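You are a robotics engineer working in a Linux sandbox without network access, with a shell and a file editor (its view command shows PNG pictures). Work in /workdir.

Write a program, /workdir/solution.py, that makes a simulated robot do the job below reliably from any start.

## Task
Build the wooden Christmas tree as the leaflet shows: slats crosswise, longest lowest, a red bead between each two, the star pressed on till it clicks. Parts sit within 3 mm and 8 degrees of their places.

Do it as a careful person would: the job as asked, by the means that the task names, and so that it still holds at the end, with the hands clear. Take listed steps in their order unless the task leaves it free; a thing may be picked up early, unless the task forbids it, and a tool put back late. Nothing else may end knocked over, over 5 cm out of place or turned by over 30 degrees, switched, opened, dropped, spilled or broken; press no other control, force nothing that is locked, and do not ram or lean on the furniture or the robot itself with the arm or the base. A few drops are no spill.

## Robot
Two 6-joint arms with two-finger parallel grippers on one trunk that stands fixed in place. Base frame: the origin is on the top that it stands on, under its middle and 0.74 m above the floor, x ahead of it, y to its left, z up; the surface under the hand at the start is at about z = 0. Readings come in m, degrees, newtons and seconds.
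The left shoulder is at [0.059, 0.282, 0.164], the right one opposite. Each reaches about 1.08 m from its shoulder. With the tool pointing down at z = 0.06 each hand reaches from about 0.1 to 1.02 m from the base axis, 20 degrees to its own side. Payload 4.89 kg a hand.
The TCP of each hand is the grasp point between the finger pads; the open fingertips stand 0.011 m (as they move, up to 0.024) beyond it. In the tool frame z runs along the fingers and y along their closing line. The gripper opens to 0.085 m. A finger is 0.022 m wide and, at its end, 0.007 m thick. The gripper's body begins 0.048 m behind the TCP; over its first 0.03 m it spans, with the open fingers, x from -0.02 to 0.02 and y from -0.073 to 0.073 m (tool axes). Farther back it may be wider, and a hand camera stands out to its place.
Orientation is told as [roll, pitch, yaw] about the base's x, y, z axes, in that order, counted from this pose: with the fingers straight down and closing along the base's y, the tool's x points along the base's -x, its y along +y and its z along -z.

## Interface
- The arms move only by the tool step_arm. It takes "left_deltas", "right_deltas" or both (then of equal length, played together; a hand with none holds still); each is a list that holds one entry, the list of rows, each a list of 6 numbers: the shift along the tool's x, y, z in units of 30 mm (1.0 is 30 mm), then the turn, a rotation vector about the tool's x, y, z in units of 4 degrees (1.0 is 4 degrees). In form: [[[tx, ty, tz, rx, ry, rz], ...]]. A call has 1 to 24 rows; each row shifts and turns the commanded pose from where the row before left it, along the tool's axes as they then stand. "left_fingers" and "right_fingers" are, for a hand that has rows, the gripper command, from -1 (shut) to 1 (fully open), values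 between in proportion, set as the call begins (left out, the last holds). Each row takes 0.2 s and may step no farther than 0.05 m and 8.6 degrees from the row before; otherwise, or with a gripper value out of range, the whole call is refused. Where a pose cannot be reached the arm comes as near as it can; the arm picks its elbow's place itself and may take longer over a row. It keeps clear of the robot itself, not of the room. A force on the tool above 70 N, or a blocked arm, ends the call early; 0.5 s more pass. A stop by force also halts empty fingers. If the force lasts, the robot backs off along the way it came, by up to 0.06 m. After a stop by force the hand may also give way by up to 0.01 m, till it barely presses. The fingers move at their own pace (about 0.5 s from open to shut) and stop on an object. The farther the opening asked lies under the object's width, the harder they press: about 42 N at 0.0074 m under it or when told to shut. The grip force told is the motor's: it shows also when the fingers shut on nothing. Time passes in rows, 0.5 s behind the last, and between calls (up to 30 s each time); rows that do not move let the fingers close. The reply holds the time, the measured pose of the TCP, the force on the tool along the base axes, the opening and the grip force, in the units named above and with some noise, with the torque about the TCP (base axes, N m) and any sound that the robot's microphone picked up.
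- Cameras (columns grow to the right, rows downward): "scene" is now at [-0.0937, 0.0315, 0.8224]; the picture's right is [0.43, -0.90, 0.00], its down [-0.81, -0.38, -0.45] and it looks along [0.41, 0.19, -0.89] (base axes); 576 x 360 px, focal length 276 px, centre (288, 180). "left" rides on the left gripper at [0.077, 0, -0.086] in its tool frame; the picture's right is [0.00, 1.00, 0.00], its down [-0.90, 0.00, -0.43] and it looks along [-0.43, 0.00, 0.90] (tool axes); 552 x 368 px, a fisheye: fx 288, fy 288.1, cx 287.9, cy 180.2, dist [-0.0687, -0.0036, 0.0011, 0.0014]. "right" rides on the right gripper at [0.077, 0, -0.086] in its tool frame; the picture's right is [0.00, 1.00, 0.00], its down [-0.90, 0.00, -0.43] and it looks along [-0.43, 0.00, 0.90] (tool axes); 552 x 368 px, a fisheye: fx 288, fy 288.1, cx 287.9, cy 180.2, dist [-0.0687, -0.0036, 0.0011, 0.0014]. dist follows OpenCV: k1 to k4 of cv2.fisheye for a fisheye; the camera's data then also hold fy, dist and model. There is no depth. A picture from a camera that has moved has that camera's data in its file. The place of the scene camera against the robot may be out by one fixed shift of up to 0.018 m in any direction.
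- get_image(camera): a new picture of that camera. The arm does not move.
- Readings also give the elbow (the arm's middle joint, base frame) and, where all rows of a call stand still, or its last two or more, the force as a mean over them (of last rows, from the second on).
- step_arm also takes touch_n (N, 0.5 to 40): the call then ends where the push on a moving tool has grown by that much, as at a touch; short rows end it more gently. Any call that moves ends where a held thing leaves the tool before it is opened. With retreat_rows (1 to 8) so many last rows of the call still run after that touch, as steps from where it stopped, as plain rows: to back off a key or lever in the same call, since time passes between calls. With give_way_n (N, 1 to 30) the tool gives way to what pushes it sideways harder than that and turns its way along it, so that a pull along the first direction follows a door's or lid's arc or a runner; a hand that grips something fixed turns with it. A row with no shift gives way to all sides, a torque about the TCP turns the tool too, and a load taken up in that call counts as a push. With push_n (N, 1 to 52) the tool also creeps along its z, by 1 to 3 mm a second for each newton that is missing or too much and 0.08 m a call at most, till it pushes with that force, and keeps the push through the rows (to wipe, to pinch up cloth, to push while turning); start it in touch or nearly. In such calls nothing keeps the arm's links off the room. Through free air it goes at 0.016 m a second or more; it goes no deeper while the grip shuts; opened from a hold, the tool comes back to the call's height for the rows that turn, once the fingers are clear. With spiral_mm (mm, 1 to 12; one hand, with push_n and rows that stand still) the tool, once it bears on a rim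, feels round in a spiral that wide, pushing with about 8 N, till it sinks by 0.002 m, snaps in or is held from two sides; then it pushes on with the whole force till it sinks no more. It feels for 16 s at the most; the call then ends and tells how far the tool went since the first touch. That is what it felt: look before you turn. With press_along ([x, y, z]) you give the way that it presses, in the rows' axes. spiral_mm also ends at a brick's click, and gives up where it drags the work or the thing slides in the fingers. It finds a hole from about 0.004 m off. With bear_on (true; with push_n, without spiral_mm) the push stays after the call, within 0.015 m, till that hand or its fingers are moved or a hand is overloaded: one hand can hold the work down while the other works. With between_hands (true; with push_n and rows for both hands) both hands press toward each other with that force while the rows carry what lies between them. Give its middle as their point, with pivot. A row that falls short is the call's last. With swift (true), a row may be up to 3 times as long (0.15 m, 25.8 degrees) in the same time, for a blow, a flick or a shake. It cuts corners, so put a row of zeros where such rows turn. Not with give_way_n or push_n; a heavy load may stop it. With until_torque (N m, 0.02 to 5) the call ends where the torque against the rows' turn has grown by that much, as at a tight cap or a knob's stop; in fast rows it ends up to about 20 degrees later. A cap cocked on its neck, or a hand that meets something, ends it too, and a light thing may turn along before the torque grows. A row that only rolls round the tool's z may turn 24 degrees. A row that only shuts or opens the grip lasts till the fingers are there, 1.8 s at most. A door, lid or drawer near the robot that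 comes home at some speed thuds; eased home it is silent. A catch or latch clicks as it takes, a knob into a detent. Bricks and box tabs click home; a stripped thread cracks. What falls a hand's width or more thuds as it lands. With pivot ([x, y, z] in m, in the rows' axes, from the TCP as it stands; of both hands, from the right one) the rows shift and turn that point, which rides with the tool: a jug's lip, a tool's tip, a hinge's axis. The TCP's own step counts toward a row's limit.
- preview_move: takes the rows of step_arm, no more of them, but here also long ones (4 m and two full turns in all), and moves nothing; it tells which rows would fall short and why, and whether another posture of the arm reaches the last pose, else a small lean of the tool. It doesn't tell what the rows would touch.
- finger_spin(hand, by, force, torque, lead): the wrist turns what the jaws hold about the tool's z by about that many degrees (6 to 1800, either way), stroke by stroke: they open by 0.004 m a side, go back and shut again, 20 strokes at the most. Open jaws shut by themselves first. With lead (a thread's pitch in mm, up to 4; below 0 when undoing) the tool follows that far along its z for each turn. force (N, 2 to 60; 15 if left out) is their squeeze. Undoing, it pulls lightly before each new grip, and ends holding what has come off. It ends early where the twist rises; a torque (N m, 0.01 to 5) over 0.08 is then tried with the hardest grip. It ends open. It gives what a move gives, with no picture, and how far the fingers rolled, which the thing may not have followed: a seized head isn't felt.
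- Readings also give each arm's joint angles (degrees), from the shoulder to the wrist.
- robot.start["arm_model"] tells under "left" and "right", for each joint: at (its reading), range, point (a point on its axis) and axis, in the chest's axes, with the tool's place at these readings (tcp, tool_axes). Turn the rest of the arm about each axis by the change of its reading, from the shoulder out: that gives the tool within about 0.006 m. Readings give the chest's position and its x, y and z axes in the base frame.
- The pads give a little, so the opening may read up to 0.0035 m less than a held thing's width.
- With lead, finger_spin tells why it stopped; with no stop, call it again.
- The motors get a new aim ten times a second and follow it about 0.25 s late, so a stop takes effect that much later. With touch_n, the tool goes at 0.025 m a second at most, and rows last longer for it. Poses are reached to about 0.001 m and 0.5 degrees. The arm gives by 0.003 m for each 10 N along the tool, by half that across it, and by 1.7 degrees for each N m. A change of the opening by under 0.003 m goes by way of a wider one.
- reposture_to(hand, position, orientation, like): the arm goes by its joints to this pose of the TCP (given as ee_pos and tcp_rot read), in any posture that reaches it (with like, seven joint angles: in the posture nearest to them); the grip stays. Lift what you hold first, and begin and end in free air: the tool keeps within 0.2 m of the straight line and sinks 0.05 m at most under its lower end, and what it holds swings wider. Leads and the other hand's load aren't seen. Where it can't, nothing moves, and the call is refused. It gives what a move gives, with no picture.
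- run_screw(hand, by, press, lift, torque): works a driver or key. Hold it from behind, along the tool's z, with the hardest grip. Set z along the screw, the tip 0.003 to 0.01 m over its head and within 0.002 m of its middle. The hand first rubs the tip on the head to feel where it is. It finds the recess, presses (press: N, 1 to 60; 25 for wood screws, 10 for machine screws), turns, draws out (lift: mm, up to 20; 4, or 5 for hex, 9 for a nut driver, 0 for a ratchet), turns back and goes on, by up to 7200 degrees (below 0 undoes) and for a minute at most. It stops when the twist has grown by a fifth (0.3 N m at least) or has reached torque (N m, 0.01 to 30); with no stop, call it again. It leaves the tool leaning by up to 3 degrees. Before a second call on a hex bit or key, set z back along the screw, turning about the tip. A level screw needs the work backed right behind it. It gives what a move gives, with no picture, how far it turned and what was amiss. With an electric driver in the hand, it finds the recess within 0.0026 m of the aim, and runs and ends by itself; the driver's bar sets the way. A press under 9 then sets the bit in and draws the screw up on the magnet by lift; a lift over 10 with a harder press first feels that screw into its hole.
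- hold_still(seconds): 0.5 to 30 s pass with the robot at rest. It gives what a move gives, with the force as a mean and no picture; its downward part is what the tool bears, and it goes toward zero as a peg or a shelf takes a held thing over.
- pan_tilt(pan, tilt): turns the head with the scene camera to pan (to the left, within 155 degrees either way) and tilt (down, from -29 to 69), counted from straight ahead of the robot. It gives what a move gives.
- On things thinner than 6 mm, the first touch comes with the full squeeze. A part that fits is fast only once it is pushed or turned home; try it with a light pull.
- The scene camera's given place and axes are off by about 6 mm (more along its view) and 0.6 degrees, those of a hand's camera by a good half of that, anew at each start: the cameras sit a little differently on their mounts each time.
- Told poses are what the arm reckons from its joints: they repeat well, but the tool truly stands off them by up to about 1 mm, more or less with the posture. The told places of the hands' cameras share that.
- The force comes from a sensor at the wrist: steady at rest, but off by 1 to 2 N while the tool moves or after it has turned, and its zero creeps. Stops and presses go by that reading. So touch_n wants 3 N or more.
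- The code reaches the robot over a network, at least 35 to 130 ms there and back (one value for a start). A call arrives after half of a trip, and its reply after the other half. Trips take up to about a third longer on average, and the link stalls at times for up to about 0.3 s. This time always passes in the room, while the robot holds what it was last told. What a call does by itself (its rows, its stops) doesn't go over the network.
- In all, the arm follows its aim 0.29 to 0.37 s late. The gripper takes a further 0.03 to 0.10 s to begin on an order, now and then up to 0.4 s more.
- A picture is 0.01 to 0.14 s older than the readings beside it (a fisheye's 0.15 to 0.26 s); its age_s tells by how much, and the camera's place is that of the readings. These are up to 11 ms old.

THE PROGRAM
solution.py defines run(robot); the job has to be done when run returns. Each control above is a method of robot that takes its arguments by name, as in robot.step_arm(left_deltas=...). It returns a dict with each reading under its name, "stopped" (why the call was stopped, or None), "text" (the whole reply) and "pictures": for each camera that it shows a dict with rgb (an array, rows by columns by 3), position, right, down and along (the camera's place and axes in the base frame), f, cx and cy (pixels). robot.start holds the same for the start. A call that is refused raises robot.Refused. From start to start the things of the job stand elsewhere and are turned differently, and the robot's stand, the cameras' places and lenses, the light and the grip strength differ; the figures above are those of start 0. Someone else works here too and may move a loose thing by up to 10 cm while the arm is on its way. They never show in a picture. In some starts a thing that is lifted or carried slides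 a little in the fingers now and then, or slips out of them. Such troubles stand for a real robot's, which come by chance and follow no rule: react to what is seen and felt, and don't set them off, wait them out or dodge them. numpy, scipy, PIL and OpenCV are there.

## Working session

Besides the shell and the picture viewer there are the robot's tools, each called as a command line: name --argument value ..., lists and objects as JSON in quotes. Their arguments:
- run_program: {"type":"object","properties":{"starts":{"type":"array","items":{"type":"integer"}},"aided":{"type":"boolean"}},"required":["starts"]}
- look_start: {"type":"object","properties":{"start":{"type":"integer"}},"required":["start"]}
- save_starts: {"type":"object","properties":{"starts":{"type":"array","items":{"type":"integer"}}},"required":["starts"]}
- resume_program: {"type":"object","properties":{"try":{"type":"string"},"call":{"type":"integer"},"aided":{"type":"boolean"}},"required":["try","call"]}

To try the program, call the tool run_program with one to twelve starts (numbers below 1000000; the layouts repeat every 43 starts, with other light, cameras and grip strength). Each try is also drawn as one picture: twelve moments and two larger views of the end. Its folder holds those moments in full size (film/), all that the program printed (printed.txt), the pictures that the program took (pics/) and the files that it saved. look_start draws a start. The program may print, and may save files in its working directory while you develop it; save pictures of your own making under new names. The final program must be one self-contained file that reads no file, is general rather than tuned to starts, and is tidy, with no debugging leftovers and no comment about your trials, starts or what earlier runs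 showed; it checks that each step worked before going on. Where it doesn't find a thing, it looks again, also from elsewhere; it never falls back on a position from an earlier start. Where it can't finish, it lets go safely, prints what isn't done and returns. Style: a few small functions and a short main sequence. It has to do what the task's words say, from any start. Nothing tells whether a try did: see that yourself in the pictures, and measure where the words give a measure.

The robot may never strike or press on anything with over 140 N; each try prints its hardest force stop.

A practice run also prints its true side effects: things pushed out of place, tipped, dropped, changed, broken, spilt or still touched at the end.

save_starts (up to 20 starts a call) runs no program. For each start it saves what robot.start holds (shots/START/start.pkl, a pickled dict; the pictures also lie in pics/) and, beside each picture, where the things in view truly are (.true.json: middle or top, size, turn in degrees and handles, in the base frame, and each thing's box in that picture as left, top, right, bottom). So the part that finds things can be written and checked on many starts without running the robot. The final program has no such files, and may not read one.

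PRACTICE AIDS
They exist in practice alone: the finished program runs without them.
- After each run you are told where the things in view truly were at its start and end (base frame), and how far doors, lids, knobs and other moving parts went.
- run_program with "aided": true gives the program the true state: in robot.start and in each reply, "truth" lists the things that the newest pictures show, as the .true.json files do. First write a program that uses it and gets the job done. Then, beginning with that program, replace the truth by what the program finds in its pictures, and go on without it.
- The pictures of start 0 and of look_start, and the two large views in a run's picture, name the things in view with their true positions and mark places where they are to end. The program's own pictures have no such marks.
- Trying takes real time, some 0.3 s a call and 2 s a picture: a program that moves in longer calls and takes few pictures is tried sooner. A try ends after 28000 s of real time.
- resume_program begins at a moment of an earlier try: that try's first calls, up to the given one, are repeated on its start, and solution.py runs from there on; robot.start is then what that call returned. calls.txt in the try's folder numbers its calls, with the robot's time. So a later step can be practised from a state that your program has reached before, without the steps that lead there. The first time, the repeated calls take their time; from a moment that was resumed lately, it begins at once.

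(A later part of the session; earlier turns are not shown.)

```bash
cd /workdir && cat src/d_reach.py src/e_plan.py
```

```text
# ---------------------------------------------------------------- the room that an arm takes

UPPER_ARM, FOREARM, WRIST_LINK, SIDESTEP, HAND_LENGTH = 0.425, 0.392, 0.1, 0.134, 0.242
JOINT_RANGES = np.array([(-165, 165), (-90, 108), (12, 158), (-60, 268), (20, 160), (-169, 169)])
ARM_MARGIN, SELF_MARGIN = 0.008, 0.02
CROSSING_HEIGHTS = (0.32, 0.42)

Block = collections.namedtuple("Block", "pose half rounding", defaults=[0.0])
Block.__doc__ = "An obstacle: a box with these half sizes, grown sideways by rounding."


def shoulder_of(side):
    return np.array([0.06, 0.42 * side, 0.164])


def to_polar(side, pose):
    """The arm's bearing, the wrist's reach and height, and the tool's angles against that bearing."""
    x, y, z = pose[:3, 3] - HAND_LENGTH * pose[:3, 2] - shoulder_of(side)
    reach = np.sqrt(max(x * x + y * y - SIDESTEP ** 2, 0))
    bearing = np.degrees(np.arctan2(y, x) + side * np.arctan2(SIDESTEP, reach))
    angles = Rotation.from_matrix((frame(yaw=-bearing) @ pose @ DOWN)[:3, :3]).as_euler("ZYX", degrees=True)
    return np.r_[bearing, reach, z, angles]


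def from_polar(side, polar):
    wrist = frame(shoulder_of(side), polar[0]) @ frame((polar[1], -side * SIDESTEP, polar[2]), *polar[3:])
    return wrist @ DOWN @ frame(HAND_LENGTH * UP)


def swing(side, first, second):
    """Poses on the way round the shoulder from first (left out) to second."""
    start, end = to_polar(side, first), to_polar(side, second)
    change = np.abs(end - start)
    length = np.hypot(change[1], change[2]) + np.radians(change[0] * (max(start[1], end[1]) + 0.1))
    length += np.radians(HAND_LENGTH * (change[4] + change[5] + 0.6 * change[3]))
    count = int(max(length / 0.035, (change[0] + change[3:].sum()) / 8)) + 1
    return [from_polar(side, polar) for polar in np.linspace(start, end, count + 1)[1:]]


def arm_links(side, poses):
    """For each pose the joint angles (NaN out of reach), and the links as (end, end, radius)."""
    base, tool_x, tool_z = shoulder_of(side) + 0 * poses[:, :3, 3], poses[:, :3, 0], poses[:, :3, 2]
    wrist = poses[:, :3, 3] - HAND_LENGTH * tool_z
    x, y = (wrist - base).T[:2, :, None]
    with np.errstate(invalid="ignore"):
        bearing = np.arctan2(y, x) + side * np.arcsin(SIDESTEP / np.hypot(x, y))
        ahead = np.hstack([np.cos(bearing), np.sin(bearing), 0 * bearing])
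        across = side * np.cross(ahead, UP)
        link = side * unit(np.cross(across, tool_z))
        knee = wrist - WRIST_LINK * link
        out, up = dot(knee - base, ahead), dot(knee - base, UP)
        bend = np.arccos((out ** 2 + up ** 2 - UPPER_ARM ** 2 - FOREARM ** 2) / (2 * UPPER_ARM * FOREARM))
    lean = np.arctan2(out, up) - np.arctan2(FOREARM * np.sin(bend), UPPER_ARM + FOREARM * np.cos(bend))
    nod = (lean + bend - np.arctan2(dot(link, ahead), dot(link, UP)) + 0.92 * np.pi) % (2 * np.pi) - 0.42 * np.pi
    roll = np.arctan2(side * dot(np.cross(link, tool_x), tool_z), -dot(link, tool_x))
    joints = np.degrees(np.hstack([-side * bearing, lean, bend, nod, np.arccos(dot(across, tool_z)), roll]))
    elbow = base + UPPER_ARM * (np.sin(lean) * ahead + np.cos(lean) * UP)
    return joints, [(base - 0.1 * UP, base + 0.02 * UP, 0.06),
                    (base + 0.038 * across, base + 0.158 * across, 0.06),
                    (base + 0.138 * across, elbow + 0.138 * across, 0.05),
                    (elbow + 0.027 * across, elbow + 0.147 * across, 0.055),
                    (elbow + 0.007 * across, knee - 0.127 * across, 0.04),
                    (knee - 0.147 * across, knee - 0.007 * across, 0.04),
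                    (knee - 0.01 * link, wrist + 0.01 * link, 0.04),
                    (wrist - 0.02 * tool_z, wrist + 0.127 * tool_z, 0.04)]


def balls_along(first, second, radius, count):
    """Balls (x, y, z, radius) in a row."""
    centres = np.linspace(first, second, count, axis=-2)
    return np.concatenate([centres, np.full((*centres.shape[:-1], 1), radius)], -1)


@functools.lru_cache(None)
def hand_balls(gap):
    """Balls that fill the gripper with its plug and camera, in the tool frame."""
    tip, half = finger_reach(gap), gap / 2
    rows = [((0, -0.05, -0.075), (0, 0.05, -0.075), 0.024, 5),
            ((0.083, 0, -0.095), (0.04, 0, -0.12), 0.021, 4)]
    rows += [((-0.045, y, -0.087), (-0.045, y, -0.11), 0.014, 3) for y in (-0.007, 0.007)]
    rows += [((x, -0.036, -0.055), (x, 0.036, -0.055), 0.012, 7) for x in (-0.011, 0.011)]
    for side in (-1, 1):
        rows.append(((0, side * (half + 0.013), -0.022), (0, side * 0.05, -0.075), 0.019, 4))
        rows += [((x, side * (half + 0.006), tip - 0.006), (x, side * (half + 0.008), -0.012), 0.007, 4)
                 for x in (-0.005, 0.005)]
    return np.vstack([balls_along(*row) for row in rows])


def placed(balls, poses):
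    centres = balls[:, :3] @ np.swapaxes(poses[..., :3, :3], -1, -2) + poses[..., None, :3, 3]
    return np.concatenate([centres, balls[:, 3:] + 0 * centres[..., :1]], -1)


def link_balls(links):
    counts = (4, 4, 12, 4, 14, 5, 4, 6)
    return [balls_along(first, second, radius + ARM_MARGIN, count) for (first, second, radius), count in zip(links, counts)]


def gap_to_blocks(balls, blocks):
    """For each row of balls, the least gap to the blocks."""
    nearest = np.full(len(balls), np.inf)
    for block in blocks:
        x, y, z = np.moveaxis(np.maximum(np.abs((balls[..., :3] - block.pose[:3, 3]) @ block.pose[:3, :3])
                                         - block.half, 0), -1, 0)
        distance = np.sqrt(np.maximum(np.sqrt(x * x + y * y) - block.rounding, 0) ** 2 + z * z)
        nearest = np.minimum(nearest, (distance - balls[..., 3]).min(1))
    return nearest


def gap_between(first, second):
    """For each row, the least gap between the first balls and the second."""
    centres, others = first[..., :3], np.swapaxes(second[..., :3], 1, 2)
    squares = dot(centres, centres) + (others ** 2).sum(1, keepdims=True) - 2 * centres @ others
    return (np.sqrt(np.abs(squares)) - first[..., 3:] - second[:, None, :, 3]).min((1, 2), initial=np.inf)


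class Space:
    """Tells where one arm can go, with a finger gap and a load (balls in the tool frame)."""

    def __init__(self, side, blocks, other_arm, gap, load=np.zeros((0, 4))):
        self.side, self.blocks, self.load = side, blocks, load
        self.hand = hand_balls(round(gap, 3))
        other_arm = other_arm[None]
        self.other = np.hstack(link_balls(arm_links(-side, other_arm)[1]) + [placed(hand_balls(WIDEST_GAP), other_arm)])

    def room_at(self, poses):
        """The room left at each pose; below zero where the arm cannot be."""
        poses, room = np.array(poses), np.full(len(poses), -1.0)
        joints, links = arm_links(self.side, poses)
        able = np.all((joints > JOINT_RANGES[:, 0]) & (joints < JOINT_RANGES[:, 1]), axis=1)
        if able.any():
            links = [balls[able] for balls in link_balls(links)]
            hand, load = placed(self.hand, poses[able]), placed(self.load, poses[able])
            inner, moving = np.hstack(links[:3]), np.hstack(links[1:] + [hand, load])
            over_table = moving[..., 2] - moving[..., 3] + np.where(moving[..., 3] < 0.01, 0.015, 0)
            room[able] = np.min([gap_to_blocks(moving, self.blocks), over_table.min(1),
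                                 gap_between(moving, self.other) - SELF_MARGIN, gap_between(load, inner),
                                 gap_between(np.hstack([links[-1], hand]), inner) - SELF_MARGIN], axis=0)
        return room

    def clearance(self, poses):
        return self.room_at(poses).min()

    def route(self, start, goal):
        """Poses from start to goal that keep clear of everything, or None."""
        if self.clearance([goal]) < 0:
            return None
        needed = min(0.006, self.clearance([start, goal]) - 0.001)
        direct = swing(self.side, start, goal)
        if self.clearance(direct) > (needed if apart(start, goal) < 0.06 else 0.025):
            return direct
        for height in CROSSING_HEIGHTS:
            for rise, fall in itertools.product(self.climbs(start, height, needed), self.climbs(goal, height, needed)):
                across = swing(self.side, rise[-1], fall[-1])
                if self.clearance(across) > needed:
                    return rise[1:] + rise[-1:] + across + fall[::-1]
        return None

    def climbs(self, pose, height, needed):
        """The clear ways from a pose up to a height: straight up, or going outward or inward too."""
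        polar = to_polar(self.side, raised(pose, max(height - pose[2, 3], 0)))
        reaches = sorted({max(polar[1], least) for least in (0, 0.28, 0.38, 0.5)}) + [max(polar[1] - 0.12, 0.2)]
        tops = [from_polar(self.side, np.r_[polar[0], reach, polar[2:]]) for reach in reaches]
        ways = [[pose] + swing(self.side, pose, top) for top in tops]
        return [way for way in ways if self.clearance(way) > needed]


# ---------------------------------------------------------------- the parts, the room and the choice of grips

Kind = collections.namedtuple("Kind", "name shape colour half turns")
Kind.__doc__ = "A sort of part, with its half sizes and the turns that leave it looking the same."
SLATS = [Kind(name + " slat", slat_shape(length), "green", (length / 2, SLAT_WIDTH / 2, SLAT_HEIGHT / 2),
              [frame(yaw=yaw, roll=roll) for roll in (0, 180) for yaw in (0, 180)])
         for name, length in zip(("longest", "long", "middle", "short", "shortest"), SLAT_LENGTHS)]
BEAD = Kind("bead", bead_shape(), "red", (BEAD_WIDTH / 2, BEAD_WIDTH / 2, BEAD_HEIGHT / 2),
            [frame(yaw=yaw, roll=roll) for roll in (0, 180) for yaw in range(0, 360, 15)])
STAR = Kind("star", star_shape(), "gold", (0.0323, 0.014, STAR_HEIGHT / 2), [frame(), frame(yaw=180)])
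STEPS = [kind for slat in SLATS for kind in (slat, BEAD)][:-1] + [STAR]
STAND = stand_shape()
POST_HEAD = STAND[-3:]
LEAFLET = [Solid("white", corners((-LEAFLET_WIDTH / 2, LEAFLET_WIDTH / 2), (0, LEAFLET_LENGTH), (-0.003, 0)))]

WALL = Block(frame((1.235, 0, 0)), (0.5, 2, 2))
WALL_DECORATION = Block(frame((0.81, -0.44, 0.66)), (0.2, 0.34, 0.26))
HEAD_POLE = Block(frame(), (0, 0, 1), 0.055)
APPROACH, HOVER, SIDE_LOOKS = 0.11, 0.022, (0.05, 0.08, 0.11)

Grip = collections.namedtuple("Grip", "pose opening cost")
Plan = collections.namedtuple("Plan", "side part grip ready spots", defaults=[()])
Plan.__doc__ = "How to take a part. It goes to its seat or, if spots on the table are given, to one of them."


class Part:
    def __init__(self, kind, pose):
        self.kind, self.pose = kind, pose

    def body(self):
        return self.kind.shape, self.pose

    def upright(self):
        return abs(self.pose[2, 2]) > 0.75

    def block(self):
        if self.kind is BEAD:
            return Block(self.pose, (0, 0, BEAD_HEIGHT / 2), BEAD_WIDTH / 2)
        return Block(self.pose, self.kind.half)

    def balls(self):
        """Balls that fill the part, in its own frame."""
        x, y, z = np.array(self.kind.half) - 0.007
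        rows = [balls_along((-x, at, up), (x, at, up), 0.007, int(x / 0.008) + 2)
                for at in (-y, y) for up in np.linspace(-z, z, int(z / 0.008) + 2) if z > 0 or up > 0]
        return np.vstack(rows)

    def points(self):
        return apply(self.pose, np.vstack([solid.marks()[0] for solid in self.kind.shape]))

    def rest(self):
        """Its pose, lying as it does, over the origin of the table."""
        return shifted(self.pose, -np.r_[self.pose[:2, 3], self.points()[:, 2].min()])


def seat_height(step):
    if STEPS[step] is STAR:
        return POST_TOP + STAR_HEIGHT / 2
    return COLLAR_TOP + sum(2 * kind.half[2] for kind in STEPS[:step]) + STEPS[step].half[2]


class Room:
    """What is known of the table. The stand's x axis lies along the longest slat once that is on."""

    def __init__(self):
        self.stand = self.leaflet = None
        self.loose, self.done = [], 0

    def seat(self, step, turn=0):
        return self.stand @ frame(seat_height(step) * UP, turn + (90 if step % 4 == 2 else 0))

    def seats(self, step):
        """All poses in which the part of this step sits right."""
        return [self.seat(step, quarter) @ turn for quarter in ((0,) if step else (0, 90)) for turn in STEPS[step].turns]

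    def tree(self):
        return [Part(STEPS[step], self.seat(step)) for step in range(self.done)]

    def tree_shape(self):
        """The stand and what is built on it, in the stand's frame."""
        return STAND + [solid for part in self.tree() for solid in moved(part.kind.shape, inverse(self.stand) @ part.pose)]

    def add(self, seat):
        """Notes that the part of the present step is on the tree."""
        if self.done == 0:
            self.stand = frame(self.stand[:3, 3], yaw_of(seat))
        self.done += 1

    def take_stock(self, parts):
        """Keeps as many of each kind as are still to be put on."""
        wanted, self.loose = [kind.name for kind in STEPS[self.done:]], []
        for part in parts:
            if part.kind.name in wanted:
                wanted.remove(part.kind.name)
                self.loose.append(part)

    def missing(self):
        """The kinds of which fewer lie about than are still to be put on."""
        wanted = STEPS[self.done:]
        for part in self.loose:
            wanted.remove(part.kind)
        return wanted

    def fixtures(self):
        """The shapes and poses of the stand, the tree and the leaflet, as far as they are known."""
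        bodies = [(STAND, self.stand), (LEAFLET, self.leaflet)] + [part.body() for part in self.tree()]
        return [(shape, pose) for shape, pose in bodies if pose is not None]

    def stand_blocks(self):
        if self.stand is None:
            return []
        return [Block(self.stand, (0, 0, LOG_TOP), LOG_RADIUS + 0.005), Block(self.stand, (0, 0, COLLAR_TOP), 0.014),
                Block(self.stand, (POST_HALF, POST_HALF, POST_TOP)), Block(self.stand, (0, 0, PEG_TOP), 0.003)]

    def blocks(self, without=None):
        blocks = [WALL, WALL_DECORATION, HEAD_POLE] + self.stand_blocks()
        if self.leaflet is not None:
            blocks.append(Block(self.leaflet @ frame((0, 0.15, -0.082)), (LEAFLET_WIDTH / 2 + 0.015, 0.165, 0.087)))
        return blocks + [part.block() for part in self.tree() + self.loose if part is not without]


def low_grip(tilt, back, width):
    """The tool pose that leans towards the origin from so far off, with the pads ending just over it."""
    lean = np.radians(tilt)
    height = 0.002 + finger_reach(width) * np.cos(lean) + 0.011 * abs(np.sin(lean))
    return tool_pose((-np.copysign(back, tilt), 0, height), 0, tilt)


def seating_grips(part):
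    """Grips for an upright part. Leaning and holding it off its middle lets the post pass the hand."""
    kind, width = part.kind, 2 * part.kind.half[1]
    if kind is STAR:
        ways = [Grip(tool_pose(0.046 * UP, 0, tilt), 0.034, abs(tilt) * 3) for tilt in (0, 15, -15, 30)]
    elif kind is BEAD:
        ways = [Grip(low_grip(tilt, 0.011, width), width + 0.011, tilt) for tilt in (20, 30, 40)]
    else:
        ways = [Grip(low_grip(tilt, back, width), width + 0.011, abs(tilt - 20) * 1.5 + 1000 * back)
                for back in (*np.arange(0.01, kind.half[0] - 0.03, 0.012), kind.half[0] - 0.022)
                for tilt in (0, 10, 20, 30, 40, 46, -15, -30, -45, -55)]
    beds = [part.pose @ turn @ frame(-kind.half[2] * UP) for turn in kind.turns]
    return [way._replace(pose=bed @ way.pose) for bed in beds if bed[2, 2] > 0.99 for way in ways]


def righting_grips(part):
    """Grips for a fallen bead or star, which a quarter turn about the closing line then stands up."""
    if part.kind in SLATS or abs(part.pose[2, 2]) > 0.3 or (part.kind is STAR and abs(part.pose[2, 0]) > 0.2):
        return []
    up, back, width = (0.0165, 0.005, 2 * STAR.half[0]) if part.kind is STAR else (0, 0.0155, BEAD_WIDTH)
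    bed = frame((*apply(part.pose, up * UP)[:2], part.points()[:, 2].min()), yaw_of(part.pose @ frame(pitch=-90)))
    return [Grip(bed @ frame(yaw=yaw) @ low_grip(tilt, back, width), width + 0.015, 0)
            for yaw in (0, 180) for tilt in (-55, -46, -38, 36, 45)]


def sure_grips(part):
    return seating_grips(part) + righting_grips(part)


def rough_grips(part):
    """Grips from any side that merely catch the part, however it lies."""
    points, ways = part.points(), []
    span = part.kind.half[0] - 0.02 if part.kind in SLATS else 0
    for spot in apply(part.pose, np.linspace((-span, 0, 0), (span, 0, 0), 5 if span else 1)):
        floor = points[np.linalg.norm(points - spot, axis=1) < 0.045, 2].min()
        for heading, tilt in itertools.product(range(0, 360, 15), (0, 25, 45, -25, -45, -55)):
            pose = frame((*spot[:2], floor), heading) @ low_grip(tilt, abs(tilt) / 5000, 0.035)
            x, y, z = apply(inverse(pose), points).T
            caught = y[(np.abs(x) < 0.013) & (z < finger_reach(0.035))]
            if len(caught) and np.ptp(caught) < (0.056 if span else 0.075):
                opening = round(np.ptp(caught) + 0.012, 2) - 0.005 * (np.ptp(caught) > 0.073)
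                ways.append(Grip(aside(pose, (caught.min() + caught.max()) / 2), opening, 2000 * opening))
    return ways


def awkwardness(side, pose):
    """A cost for a wrist turned far round, or an arm folded or stretched."""
    bearing, reach, height, heading = to_polar(side, pose)[:4]
    return 0.3 * abs(heading) + 400 * max(0.25 - reach, reach - 0.75, 0)


def lifted_to(tool, step, height):
    """From the tool's pose at a seat, the one that holds the part's underside at this height."""
    return raised(tool, height - seat_height(step) + STEPS[step].half[2])


def hovering(tool, step):
    return lifted_to(tool, step, PEG_TOP + HOVER)


def aside(pose, by):
    return pose @ frame((0, by, 0))


def folded(side, bearing):
    return from_polar(side, (bearing, 0.2, 0.73, 0, -60, 0))


def parking(room, side):
    """A pose high out of the way, with the shoulder turned clear of the tree."""
    tree = [Block(room.stand, (0, 0, 0.3), 0.11)]
    for bearing in range(0, 70, 10):
        pose = folded(side, -side * bearing)
        if gap_to_blocks(np.hstack(link_balls(arm_links(side, pose[None])[1])), tree)[0] > 0.005:
            break
    return pose


class Handling:
    """Works out how one arm can handle one part while the other arm is parked."""

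    def __init__(self, room, side, part, opening):
        self.room, self.side, self.part = room, side, part
        self.bare = Space(side, room.blocks(part), parking(room, -side), opening)

    def laden(self, hold):
        space = copy.copy(self.bare)
        space.load = placed(self.part.balls(), hold)
        return space

    def approach(self, grip, hold, margin):
        """The pose from which the hand goes straight to this grip and draws the part back, or None."""
        laden, back = self.laden(hold), grip @ frame(-0.08 * UP)
        at_first = min(laden.clearance([grip]) - 0.001, 0)
        for ready in (grip @ frame(-APPROACH * UP), raised(grip, APPROACH), raised(grip, 0.6 * APPROACH),
                      raised(back, -0.02), raised(back, -0.035)):
            way = [grip] + line(grip, ready)
            if self.bare.clearance(way) > margin and laden.clearance(way) > at_first and laden.clearance([ready]) > 0:
                return ready
        return None

    def seat_from(self, start, hold, step, margin):
        """The seat that the hand can bring the part down to, or None."""
        seats, laden = self.room.seats(step), self.laden(hold)
        downs = [seat @ inverse(hold) for seat in seats]
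        roomy = np.flatnonzero(self.bare.room_at(downs) > margin)
        for k in sorted(roomy, key=lambda k: awkwardness(self.side, downs[k])):
            over = hovering(downs[k], step)
            if (self.bare.clearance(line(downs[k], over, 0.03)) > margin
                    and laden.clearance([aside(over, side * SIDE_LOOKS[0]) for side in (-1, 1)]) > 0
                    and laden.route(start, over)):
                return seats[k]
        return None

    def landings(self, start, hold, spots, margin):
        """Those of the spots on which the hand can lay the part, each with the pose that it comes from."""
        downs = np.array(spots).reshape(-1, 4, 4) @ inverse(hold)
        for k in np.flatnonzero(self.bare.room_at(downs) > margin)[:60]:
            over = self.approach(raised(downs[k], 0.004), hold, margin)
            if over is not None and self.laden(hold).route(start, over):
                yield spots[k], over


def picks(room, parts, grips_of, starts, margins):
    """Ways to take one of the parts, the roomy and easy ones first; starts has each side's tool pose."""
    options = []
    for part in parts:
        grips = sorted(grips_of(part), key=lambda grip: grip.opening)
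        for opening, alike in itertools.groupby(grips, lambda grip: grip.opening):
            alike = list(alike)
            for handling in (Handling(room, side, part, opening) for side in starts):
                options += [(grip.cost + awkwardness(handling.side, grip.pose), free, handling, grip)
                            for grip, free in zip(alike, handling.bare.room_at([grip.pose for grip in alike]))
                            if free > min(margins)]
    for margin in margins:
        for _, free, handling, grip in sorted(options, key=lambda option: option[0]):
            if free > margin:
                yield handling, grip, inverse(grip.pose) @ handling.part.pose, margin


def plan_seating(room, parts, step, starts, margins=(0.005, 0.0)):
    """How to bring one of the parts to the seat of this step in one go, or None."""
    for handling, grip, hold, margin in picks(room, parts, seating_grips, starts, margins):
        if handling.bare.room_at([seat @ inverse(hold) for seat in room.seats(step)]).max() > margin:
            ready = handling.approach(grip.pose, hold, margin)
            if ready is not None and handling.bare.route(starts[handling.side], ready):
                if handling.seat_from(ready, hold, step, margin) is not None:
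                    return Plan(handling.side, handling.part, grip, ready)
    return None


def free_spots(room, part, rests, plenty=0.04):
    """Poses for a part on bare table. Those with plenty of room come first, and of them the nearest."""
    spots = np.array([frame((x, y, 0), yaw) @ rest for x in np.arange(0.28, 0.58, 0.07)
                      for y in np.arange(-0.35, 0.5, 0.07) for yaw in range(0, 360, 45) for rest in rests])
    gaps = gap_to_blocks(placed(part.balls(), spots), room.blocks(part))
    order = np.argsort(np.linalg.norm(spots[:, :3, 3] - part.pose[:3, 3], axis=1) - 10 * np.minimum(gaps, plenty))
    return list(spots[order[gaps[order] > 0.025]])


def plan_relay(room, parts, step, starts, rough=False):
    """How to put one of the parts down where it can be seated from, or None.

    A sure grip sets it upright. A rough one only gets it out into the open, for a sure grip to follow.
    """
    spots, parked = {}, {side: parking(room, side) for side in starts}
    for part in parts:
        rests = [frame(part.kind.half[2] * UP, roll=roll) for roll in ((0,) if part.kind is STAR else (0, 180))]
        as_it_lies = rough and part.kind not in SLATS
        spots[part] = free_spots(room, part, [part.rest()] if as_it_lies else rests, 0.13 if rough else 0.04)
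    ways = picks(room, parts, rough_grips if rough else sure_grips, starts, (0.005, 0.0, -0.003)[:2 + rough])
    for handling, grip, hold, margin in itertools.islice(ways, 80):
        part, ready = handling.part, handling.approach(grip.pose, hold, margin)
        if ready is None or not handling.bare.route(starts[handling.side], ready):
            continue
        for spot, _ in itertools.islice(handling.landings(ready, hold, spots[part], 0.006), 12):
            later, laid = copy.copy(room), Part(part.kind, spot)
            later.loose = [laid if other is part else other for other in room.loose]
            if plan_seating(later, [laid], step, parked, (0.005,)) or (rough and plan_relay(later, [laid], step, parked)):
                return Plan(handling.side, part, grip, ready, [spot])
            spots[part] = [other for other in spots[part] if other is not spot]
    return None


def plan_move(room, starts):
    """The next thing to do for the present step, or None."""
    parts = [part for part in room.loose if part.kind is STEPS[room.done]]
    return (plan_seating(room, parts, room.done, starts) or plan_relay(room, parts, room.done, starts)
            or plan_relay(room, parts, room.done, starts, rough=True))
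```

```bash
cd /workdir && cat src/f_arm.py src/g_find.py
```

```text
# ---------------------------------------------------------------- moving an arm

ROW_UNITS = np.array([0.03] * 3 + [4.0] * 3)
CAMERA_MOUNT = frame((0.0766, 0, -0.0866), pitch=-25.45) @ frame(yaw=90)


class Arm:
    """One arm with its gripper and hand camera. Load is the part that it holds, at hold in the tool frame."""

    def __init__(self, robot, side):
        self.robot, self.side = robot, side
        self.name = "left" if side > 0 else "right"
        self.mount = self.white = self.load = self.hold = self.opening = None
        self.heard = ""
        self.note(robot.start)
        self.aim = self.pose

    def note(self, reply):
        self.pose = frame(reply[self.name + "_ee_pos"], *reply[self.name + "_tcp_rot"][::-1]) @ DOWN
        self.gap = reply[self.name + "_finger_gap"]
        self.heard += str(reply.get("heard") or "")

    def move(self, poses, opening=None, **options):
        """Goes through the poses; tells whether the hand came to the last one."""
        if opening is not None:
            self.opening = opening or self.opening
            options[self.name + "_fingers"] = 2 * opening / WIDEST_GAP - 1
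        for first in range(0, len(poses), 24):
            leg = poses[first:first + 24]
            rows = [(between(*pair) / ROW_UNITS).tolist() for pair in zip([self.aim] + leg, leg)]
            try:
                reply = self.robot.step_arm(**{self.name + "_deltas": [rows]}, **options)
            except self.robot.Refused as refusal:
                raise Trouble(f"a move was refused ({refusal})")
            self.note(reply)
            miss = between(leg[-1], self.pose)
            arrived = not reply["stopped"] and np.linalg.norm(miss[:3]) < 0.004 and np.linalg.norm(miss[3:]) < 1.5
            self.aim = leg[-1] @ twist(miss / 2) if arrived else self.pose
            if self.load and (self.gap < 0.004 or "left the tool" in str(reply["stopped"])):
                name = self.load.kind.name
                self.set_fingers(self.opening)
                raise Trouble(f"the {name} slipped out of the fingers")
            if not arrived:
                return False
        return True

    def slide(self, goal, step=0.015, **options):
        """Goes straight to a pose, in rows of this length."""
        return self.move(line(self.aim, goal, step), **options)

    def feel(self, goal, step, force):
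        """Goes straight to a pose till it touches something; tells how far short it ended."""
        self.slide(goal, step, touch_n=force)
        return apart(self.pose, goal)

    def settle(self, goal):
        """Takes out what the hand still stands off a pose."""
        if apart(self.pose, goal) > 0.0007:
            self.move([shifted(self.aim, 0.7 * (goal - self.pose)[:3, 3])] * 2)

    def press(self, force, rows, **options):
        """Pushes straight down."""
        self.move([self.aim] * rows, push_n=force, press_along=(-self.aim[2, :3]).tolist(), **options)

    def set_fingers(self, opening):
        self.load = None
        self.move([self.aim] * 3, opening)

    def look(self):
        picture = self.robot.get_image(camera=self.name)["pictures"][self.name]
        if self.mount is None:
            self.calibrate(picture)
        return View(picture, self.pose @ self.mount, [(hand_shape(round(self.gap, 4)), self.pose)], self.white)

    def calibrate(self, picture):
        """Takes white from the table, and the camera's true place on the hand from its view of the open pads."""
        self.white = np.median(picture["rgb"][30:220, 120:440].reshape(-1, 3), axis=0)
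        views = [View(each, np.eye(4), [], self.white) for each in (picture, self.robot.start["pictures"][self.name])]
        hand = moved(hand_shape(round(self.gap, 4)), inverse(CAMERA_MOUNT))
        error, found = fit(hand, ["pad"], np.eye(4), views, [0.002] * 3 + [0.3] * 3, reaches=(20, 10, 5, 3, 2))
        self.mount = CAMERA_MOUNT @ inverse(error) if found > 0.3 else CAMERA_MOUNT


# ---------------------------------------------------------------- finding the things

CELL = 0.003
TABLE = np.stack(np.meshgrid(np.arange(-0.06, 0.74, CELL), np.arange(-0.66, 0.86, CELL), indexing="ij"), -1)


def overhead(views, colour, z, around=()):
    """A map of the level at height z, with the mean vote of the views that see each spot."""
    points = np.dstack([TABLE, np.full(TABLE.shape[:2], z)])
    votes = np.array([view.sample(view.votes(colour, around), view.project(points)) for view in views])
    return np.float32(votes.sum(0) / np.maximum((votes != 0).sum(0), 1))


def stencil(solids, pose):
    """The cells that the solids cover, seen from above."""
    corners_of = [apply(pose, solid.corners)[:, 1::-1] / CELL for solid in solids]
    middle = int(np.abs(np.vstack(corners_of)).max()) + 1
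    cells = np.zeros((8 * middle + 4, 8 * middle + 4), np.float32)
    for points in corners_of:
        cv2.fillConvexPoly(cells, cv2.convexHull(np.int32(4 * (points + middle) + 2)), 1)
    return cv2.resize(cells, None, fx=0.25, fy=0.25, interpolation=cv2.INTER_AREA)


def agreement(votes, cells):
    """For each spot of a map, the mean vote under a stencil laid there."""
    return cv2.filter2D(votes, -1, cells / cells.sum(), borderType=cv2.BORDER_CONSTANT)


def peak(scores):
    return np.unravel_index(scores.argmax(), scores.shape)


def find_stand(views, room):
    """The pose of the stand with what is built on it, or None."""
    shape, yaws = room.tree_shape(), range(0, 180 if room.done else 90, 15)
    post = cv2.blur(np.mean([overhead(views, "post", z) for z in (0.19, 0.2, 0.21)], axis=0), (3, 3))
    tops = [(solid, overhead(views, solid.colour, solid.corners[:, 2].max()))
            for solid in shape if solid.colour in ("log", "green")]
    scores = np.array([post + sum(agreement(votes, stencil([solid], frame(yaw=yaw))) for solid, votes in tops)
                       for yaw in yaws])
    turn, *cell = peak(scores)
    pose = frame((*TABLE[tuple(cell)], 0), yaws[turn])
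    pose, found = fit(shape, ["log", "post", "green"], pose, views, (0.005, 0.005, 0, 0, 0, 10), reaches=(6, 3, 2))
    if not room.done:
        fits = [fit(shape, ["post"], pose @ frame(yaw=yaw), views, (0.002, 0.002, 0, 0, 0, 10), reaches=(4, 2, 2))
                for yaw in yaws]
        pose, found = max(fits, key=lambda result: result[1])
    return pose if found > 0.4 else None


def landmarks(views):
    """Points in space at which sight lines to the same mark in two pictures meet."""
    sift, points = cv2.SIFT_create(contrastThreshold=0.02), [np.zeros((0, 3))]
    marks = [sift.detectAndCompute(np.uint8(np.clip(170 * view.rgb.mean(2), 0, 255)),
                                   view.lit * (1 - view.cover(view.near))) for view in views]
    for (first, (spots, looks)), (second, (other_spots, other_looks)) in itertools.combinations(zip(views, marks), 2):
        if looks is None or other_looks is None:
            continue
        pairs = cv2.BFMatcher(crossCheck=True).match(looks, other_looks)
        one = first.rays(np.array([spots[pair.queryIdx].pt for pair in pairs]))
        two = second.rays(np.array([other_spots[pair.trainIdx].pt for pair in pairs]))
        base, across = second.camera[:3, 3] - first.camera[:3, 3], np.cross(one, two)
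        depth = dot(np.cross(base, two), across) / (dot(across, across) + 1e-9)
        meet = (np.abs(unit(across) @ base) < 0.004) & (depth[:, 0] > 0.1)
        points.append((first.camera[:3, 3] + depth * one)[meet])
    return np.vstack(points)


def find_leaflet(views):
    """The leaning board, from the marks printed on it; the origin is the middle of its lower edge."""
    points = landmarks(views)
    points = points[(points[:, 2] > 0.02) & (points[:, 2] < 0.28) & (np.abs(points[:, 0] - 0.5) < 0.25)]
    best, sheet = None, []
    for yaw in range(-135, -45):
        lean = frame(yaw=yaw, roll=90 - LEAFLET_LEAN)
        depth = points @ lean[:3, 2]
        near = np.abs(depth - depth[:, None]) < 0.004
        if len(points) and near.sum(1).max() > len(sheet):
            best, sheet = lean, points[near[near.sum(1).argmax()]] @ lean[:3, :3]
    if len(sheet) < 15:
        return None
    middle, depth = np.percentile(sheet[:, 0], 96) - 0.175, np.median(sheet[:, 2])
    return best @ frame((middle, -depth * best[2, 2] / best[2, 1], depth))


def rests(kind, fallen):
    """The poses in which a part may stand on the table, or lie fallen, at every turn that looks different."""
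    if not fallen:
        return [frame(kind.half[2] * UP, yaw) for yaw in range(0, 1 if kind is BEAD else 180, 5)]
    if kind is BEAD:
        return [frame(BEAD_WIDTH / 2 * UP, yaw, roll=90) for yaw in range(0, 180, 15)]
    return [frame(0.011 * UP, yaw, roll=96) for yaw in range(0, 360, 12)] if kind is STAR else []


def spotted(views, guesses, around):
    """Lays each guess on every spot of the table, and gives the parts that explain the most of their colour."""
    levels = {z: overhead(views, guesses[0].kind.colour, z, around) for z in {guess.pose[2, 3] for guess in guesses}}
    gain, choice = np.zeros(TABLE.shape[:2]), np.zeros(TABLE.shape[:2], int)
    for number, guess in enumerate(guesses):
        cells = stencil([solid for solid in guess.kind.shape if solid.colour == guess.kind.colour], guess.pose)
        score = agreement(levels[guess.pose[2, 3]], cells) * cells.sum()
        better = score > np.maximum(gain, 0.35 * cells.sum())
        gain[better], choice[better] = score[better], number
    while gain.max() > 0:
        guess = guesses[choice[peak(gain)]]
        part = Part(guess.kind, shifted(guess.pose, (*TABLE[peak(gain)], 0)))
        spots = np.dstack([TABLE, 0 * TABLE + (part.pose[2, 3], 0.012)]).reshape(-1, 1, 4)
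        gain[gap_to_blocks(spots, [part.block()]).reshape(gain.shape) < 0] = 0
        yield part


def fit_lying(part, views, around, reaches):
    """Fits a part that lies on the table; it may have slid and turned there."""
    level = frame(part.pose[:3, 3])
    lying = inverse(level) @ part.pose
    shape = moved(part.kind.shape, lying)
    turn = 0 if part.kind is BEAD and part.upright() else 10
    pose, found = fit(shape, [part.kind.colour], level, views, (0.01, 0.01, 0, 0, 0, turn), around, reaches)
    return Part(part.kind, pose @ lying), found


def fit_held(kind, hold, tool, view):
    """Fits a part between the pads; it may have slid and turned in their plane. Gives its pose in the tool frame."""
    middle = frame(hold[:3, 3])
    turned = inverse(middle) @ hold
    pose, found = fit(moved(kind.shape, turned), [kind.colour], tool @ middle, [view],
                      (0.004, 0.0004, 0.004, 0.3, 5, 0.3), reaches=(24, 12, 6, 3, 2))
    return inverse(tool) @ pose @ turned, found


def find_parts(views, around, colours=("green", "red", "gold")):
    """The loose parts on the table, the plainest first."""
    fits, parts = [], []
    for colour, fallen in itertools.product(colours, (False, True)):
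        guesses = [Part(kind, rest) for kind in (*SLATS, BEAD, STAR) if kind.colour == colour for rest in rests(kind, fallen)]
        fits += [fit_lying(part, views, around, (6, 3, 2)) for part in spotted(views, guesses, around)]
    for part, found in sorted(fits, key=lambda result: -result[1]):
        if found > 0.33 and gap_to_blocks(np.array([[[*part.pose[:3, 3], 0.005]]]), [p.block() for p in parts]) > 0:
            parts.append(part)
    return parts
```

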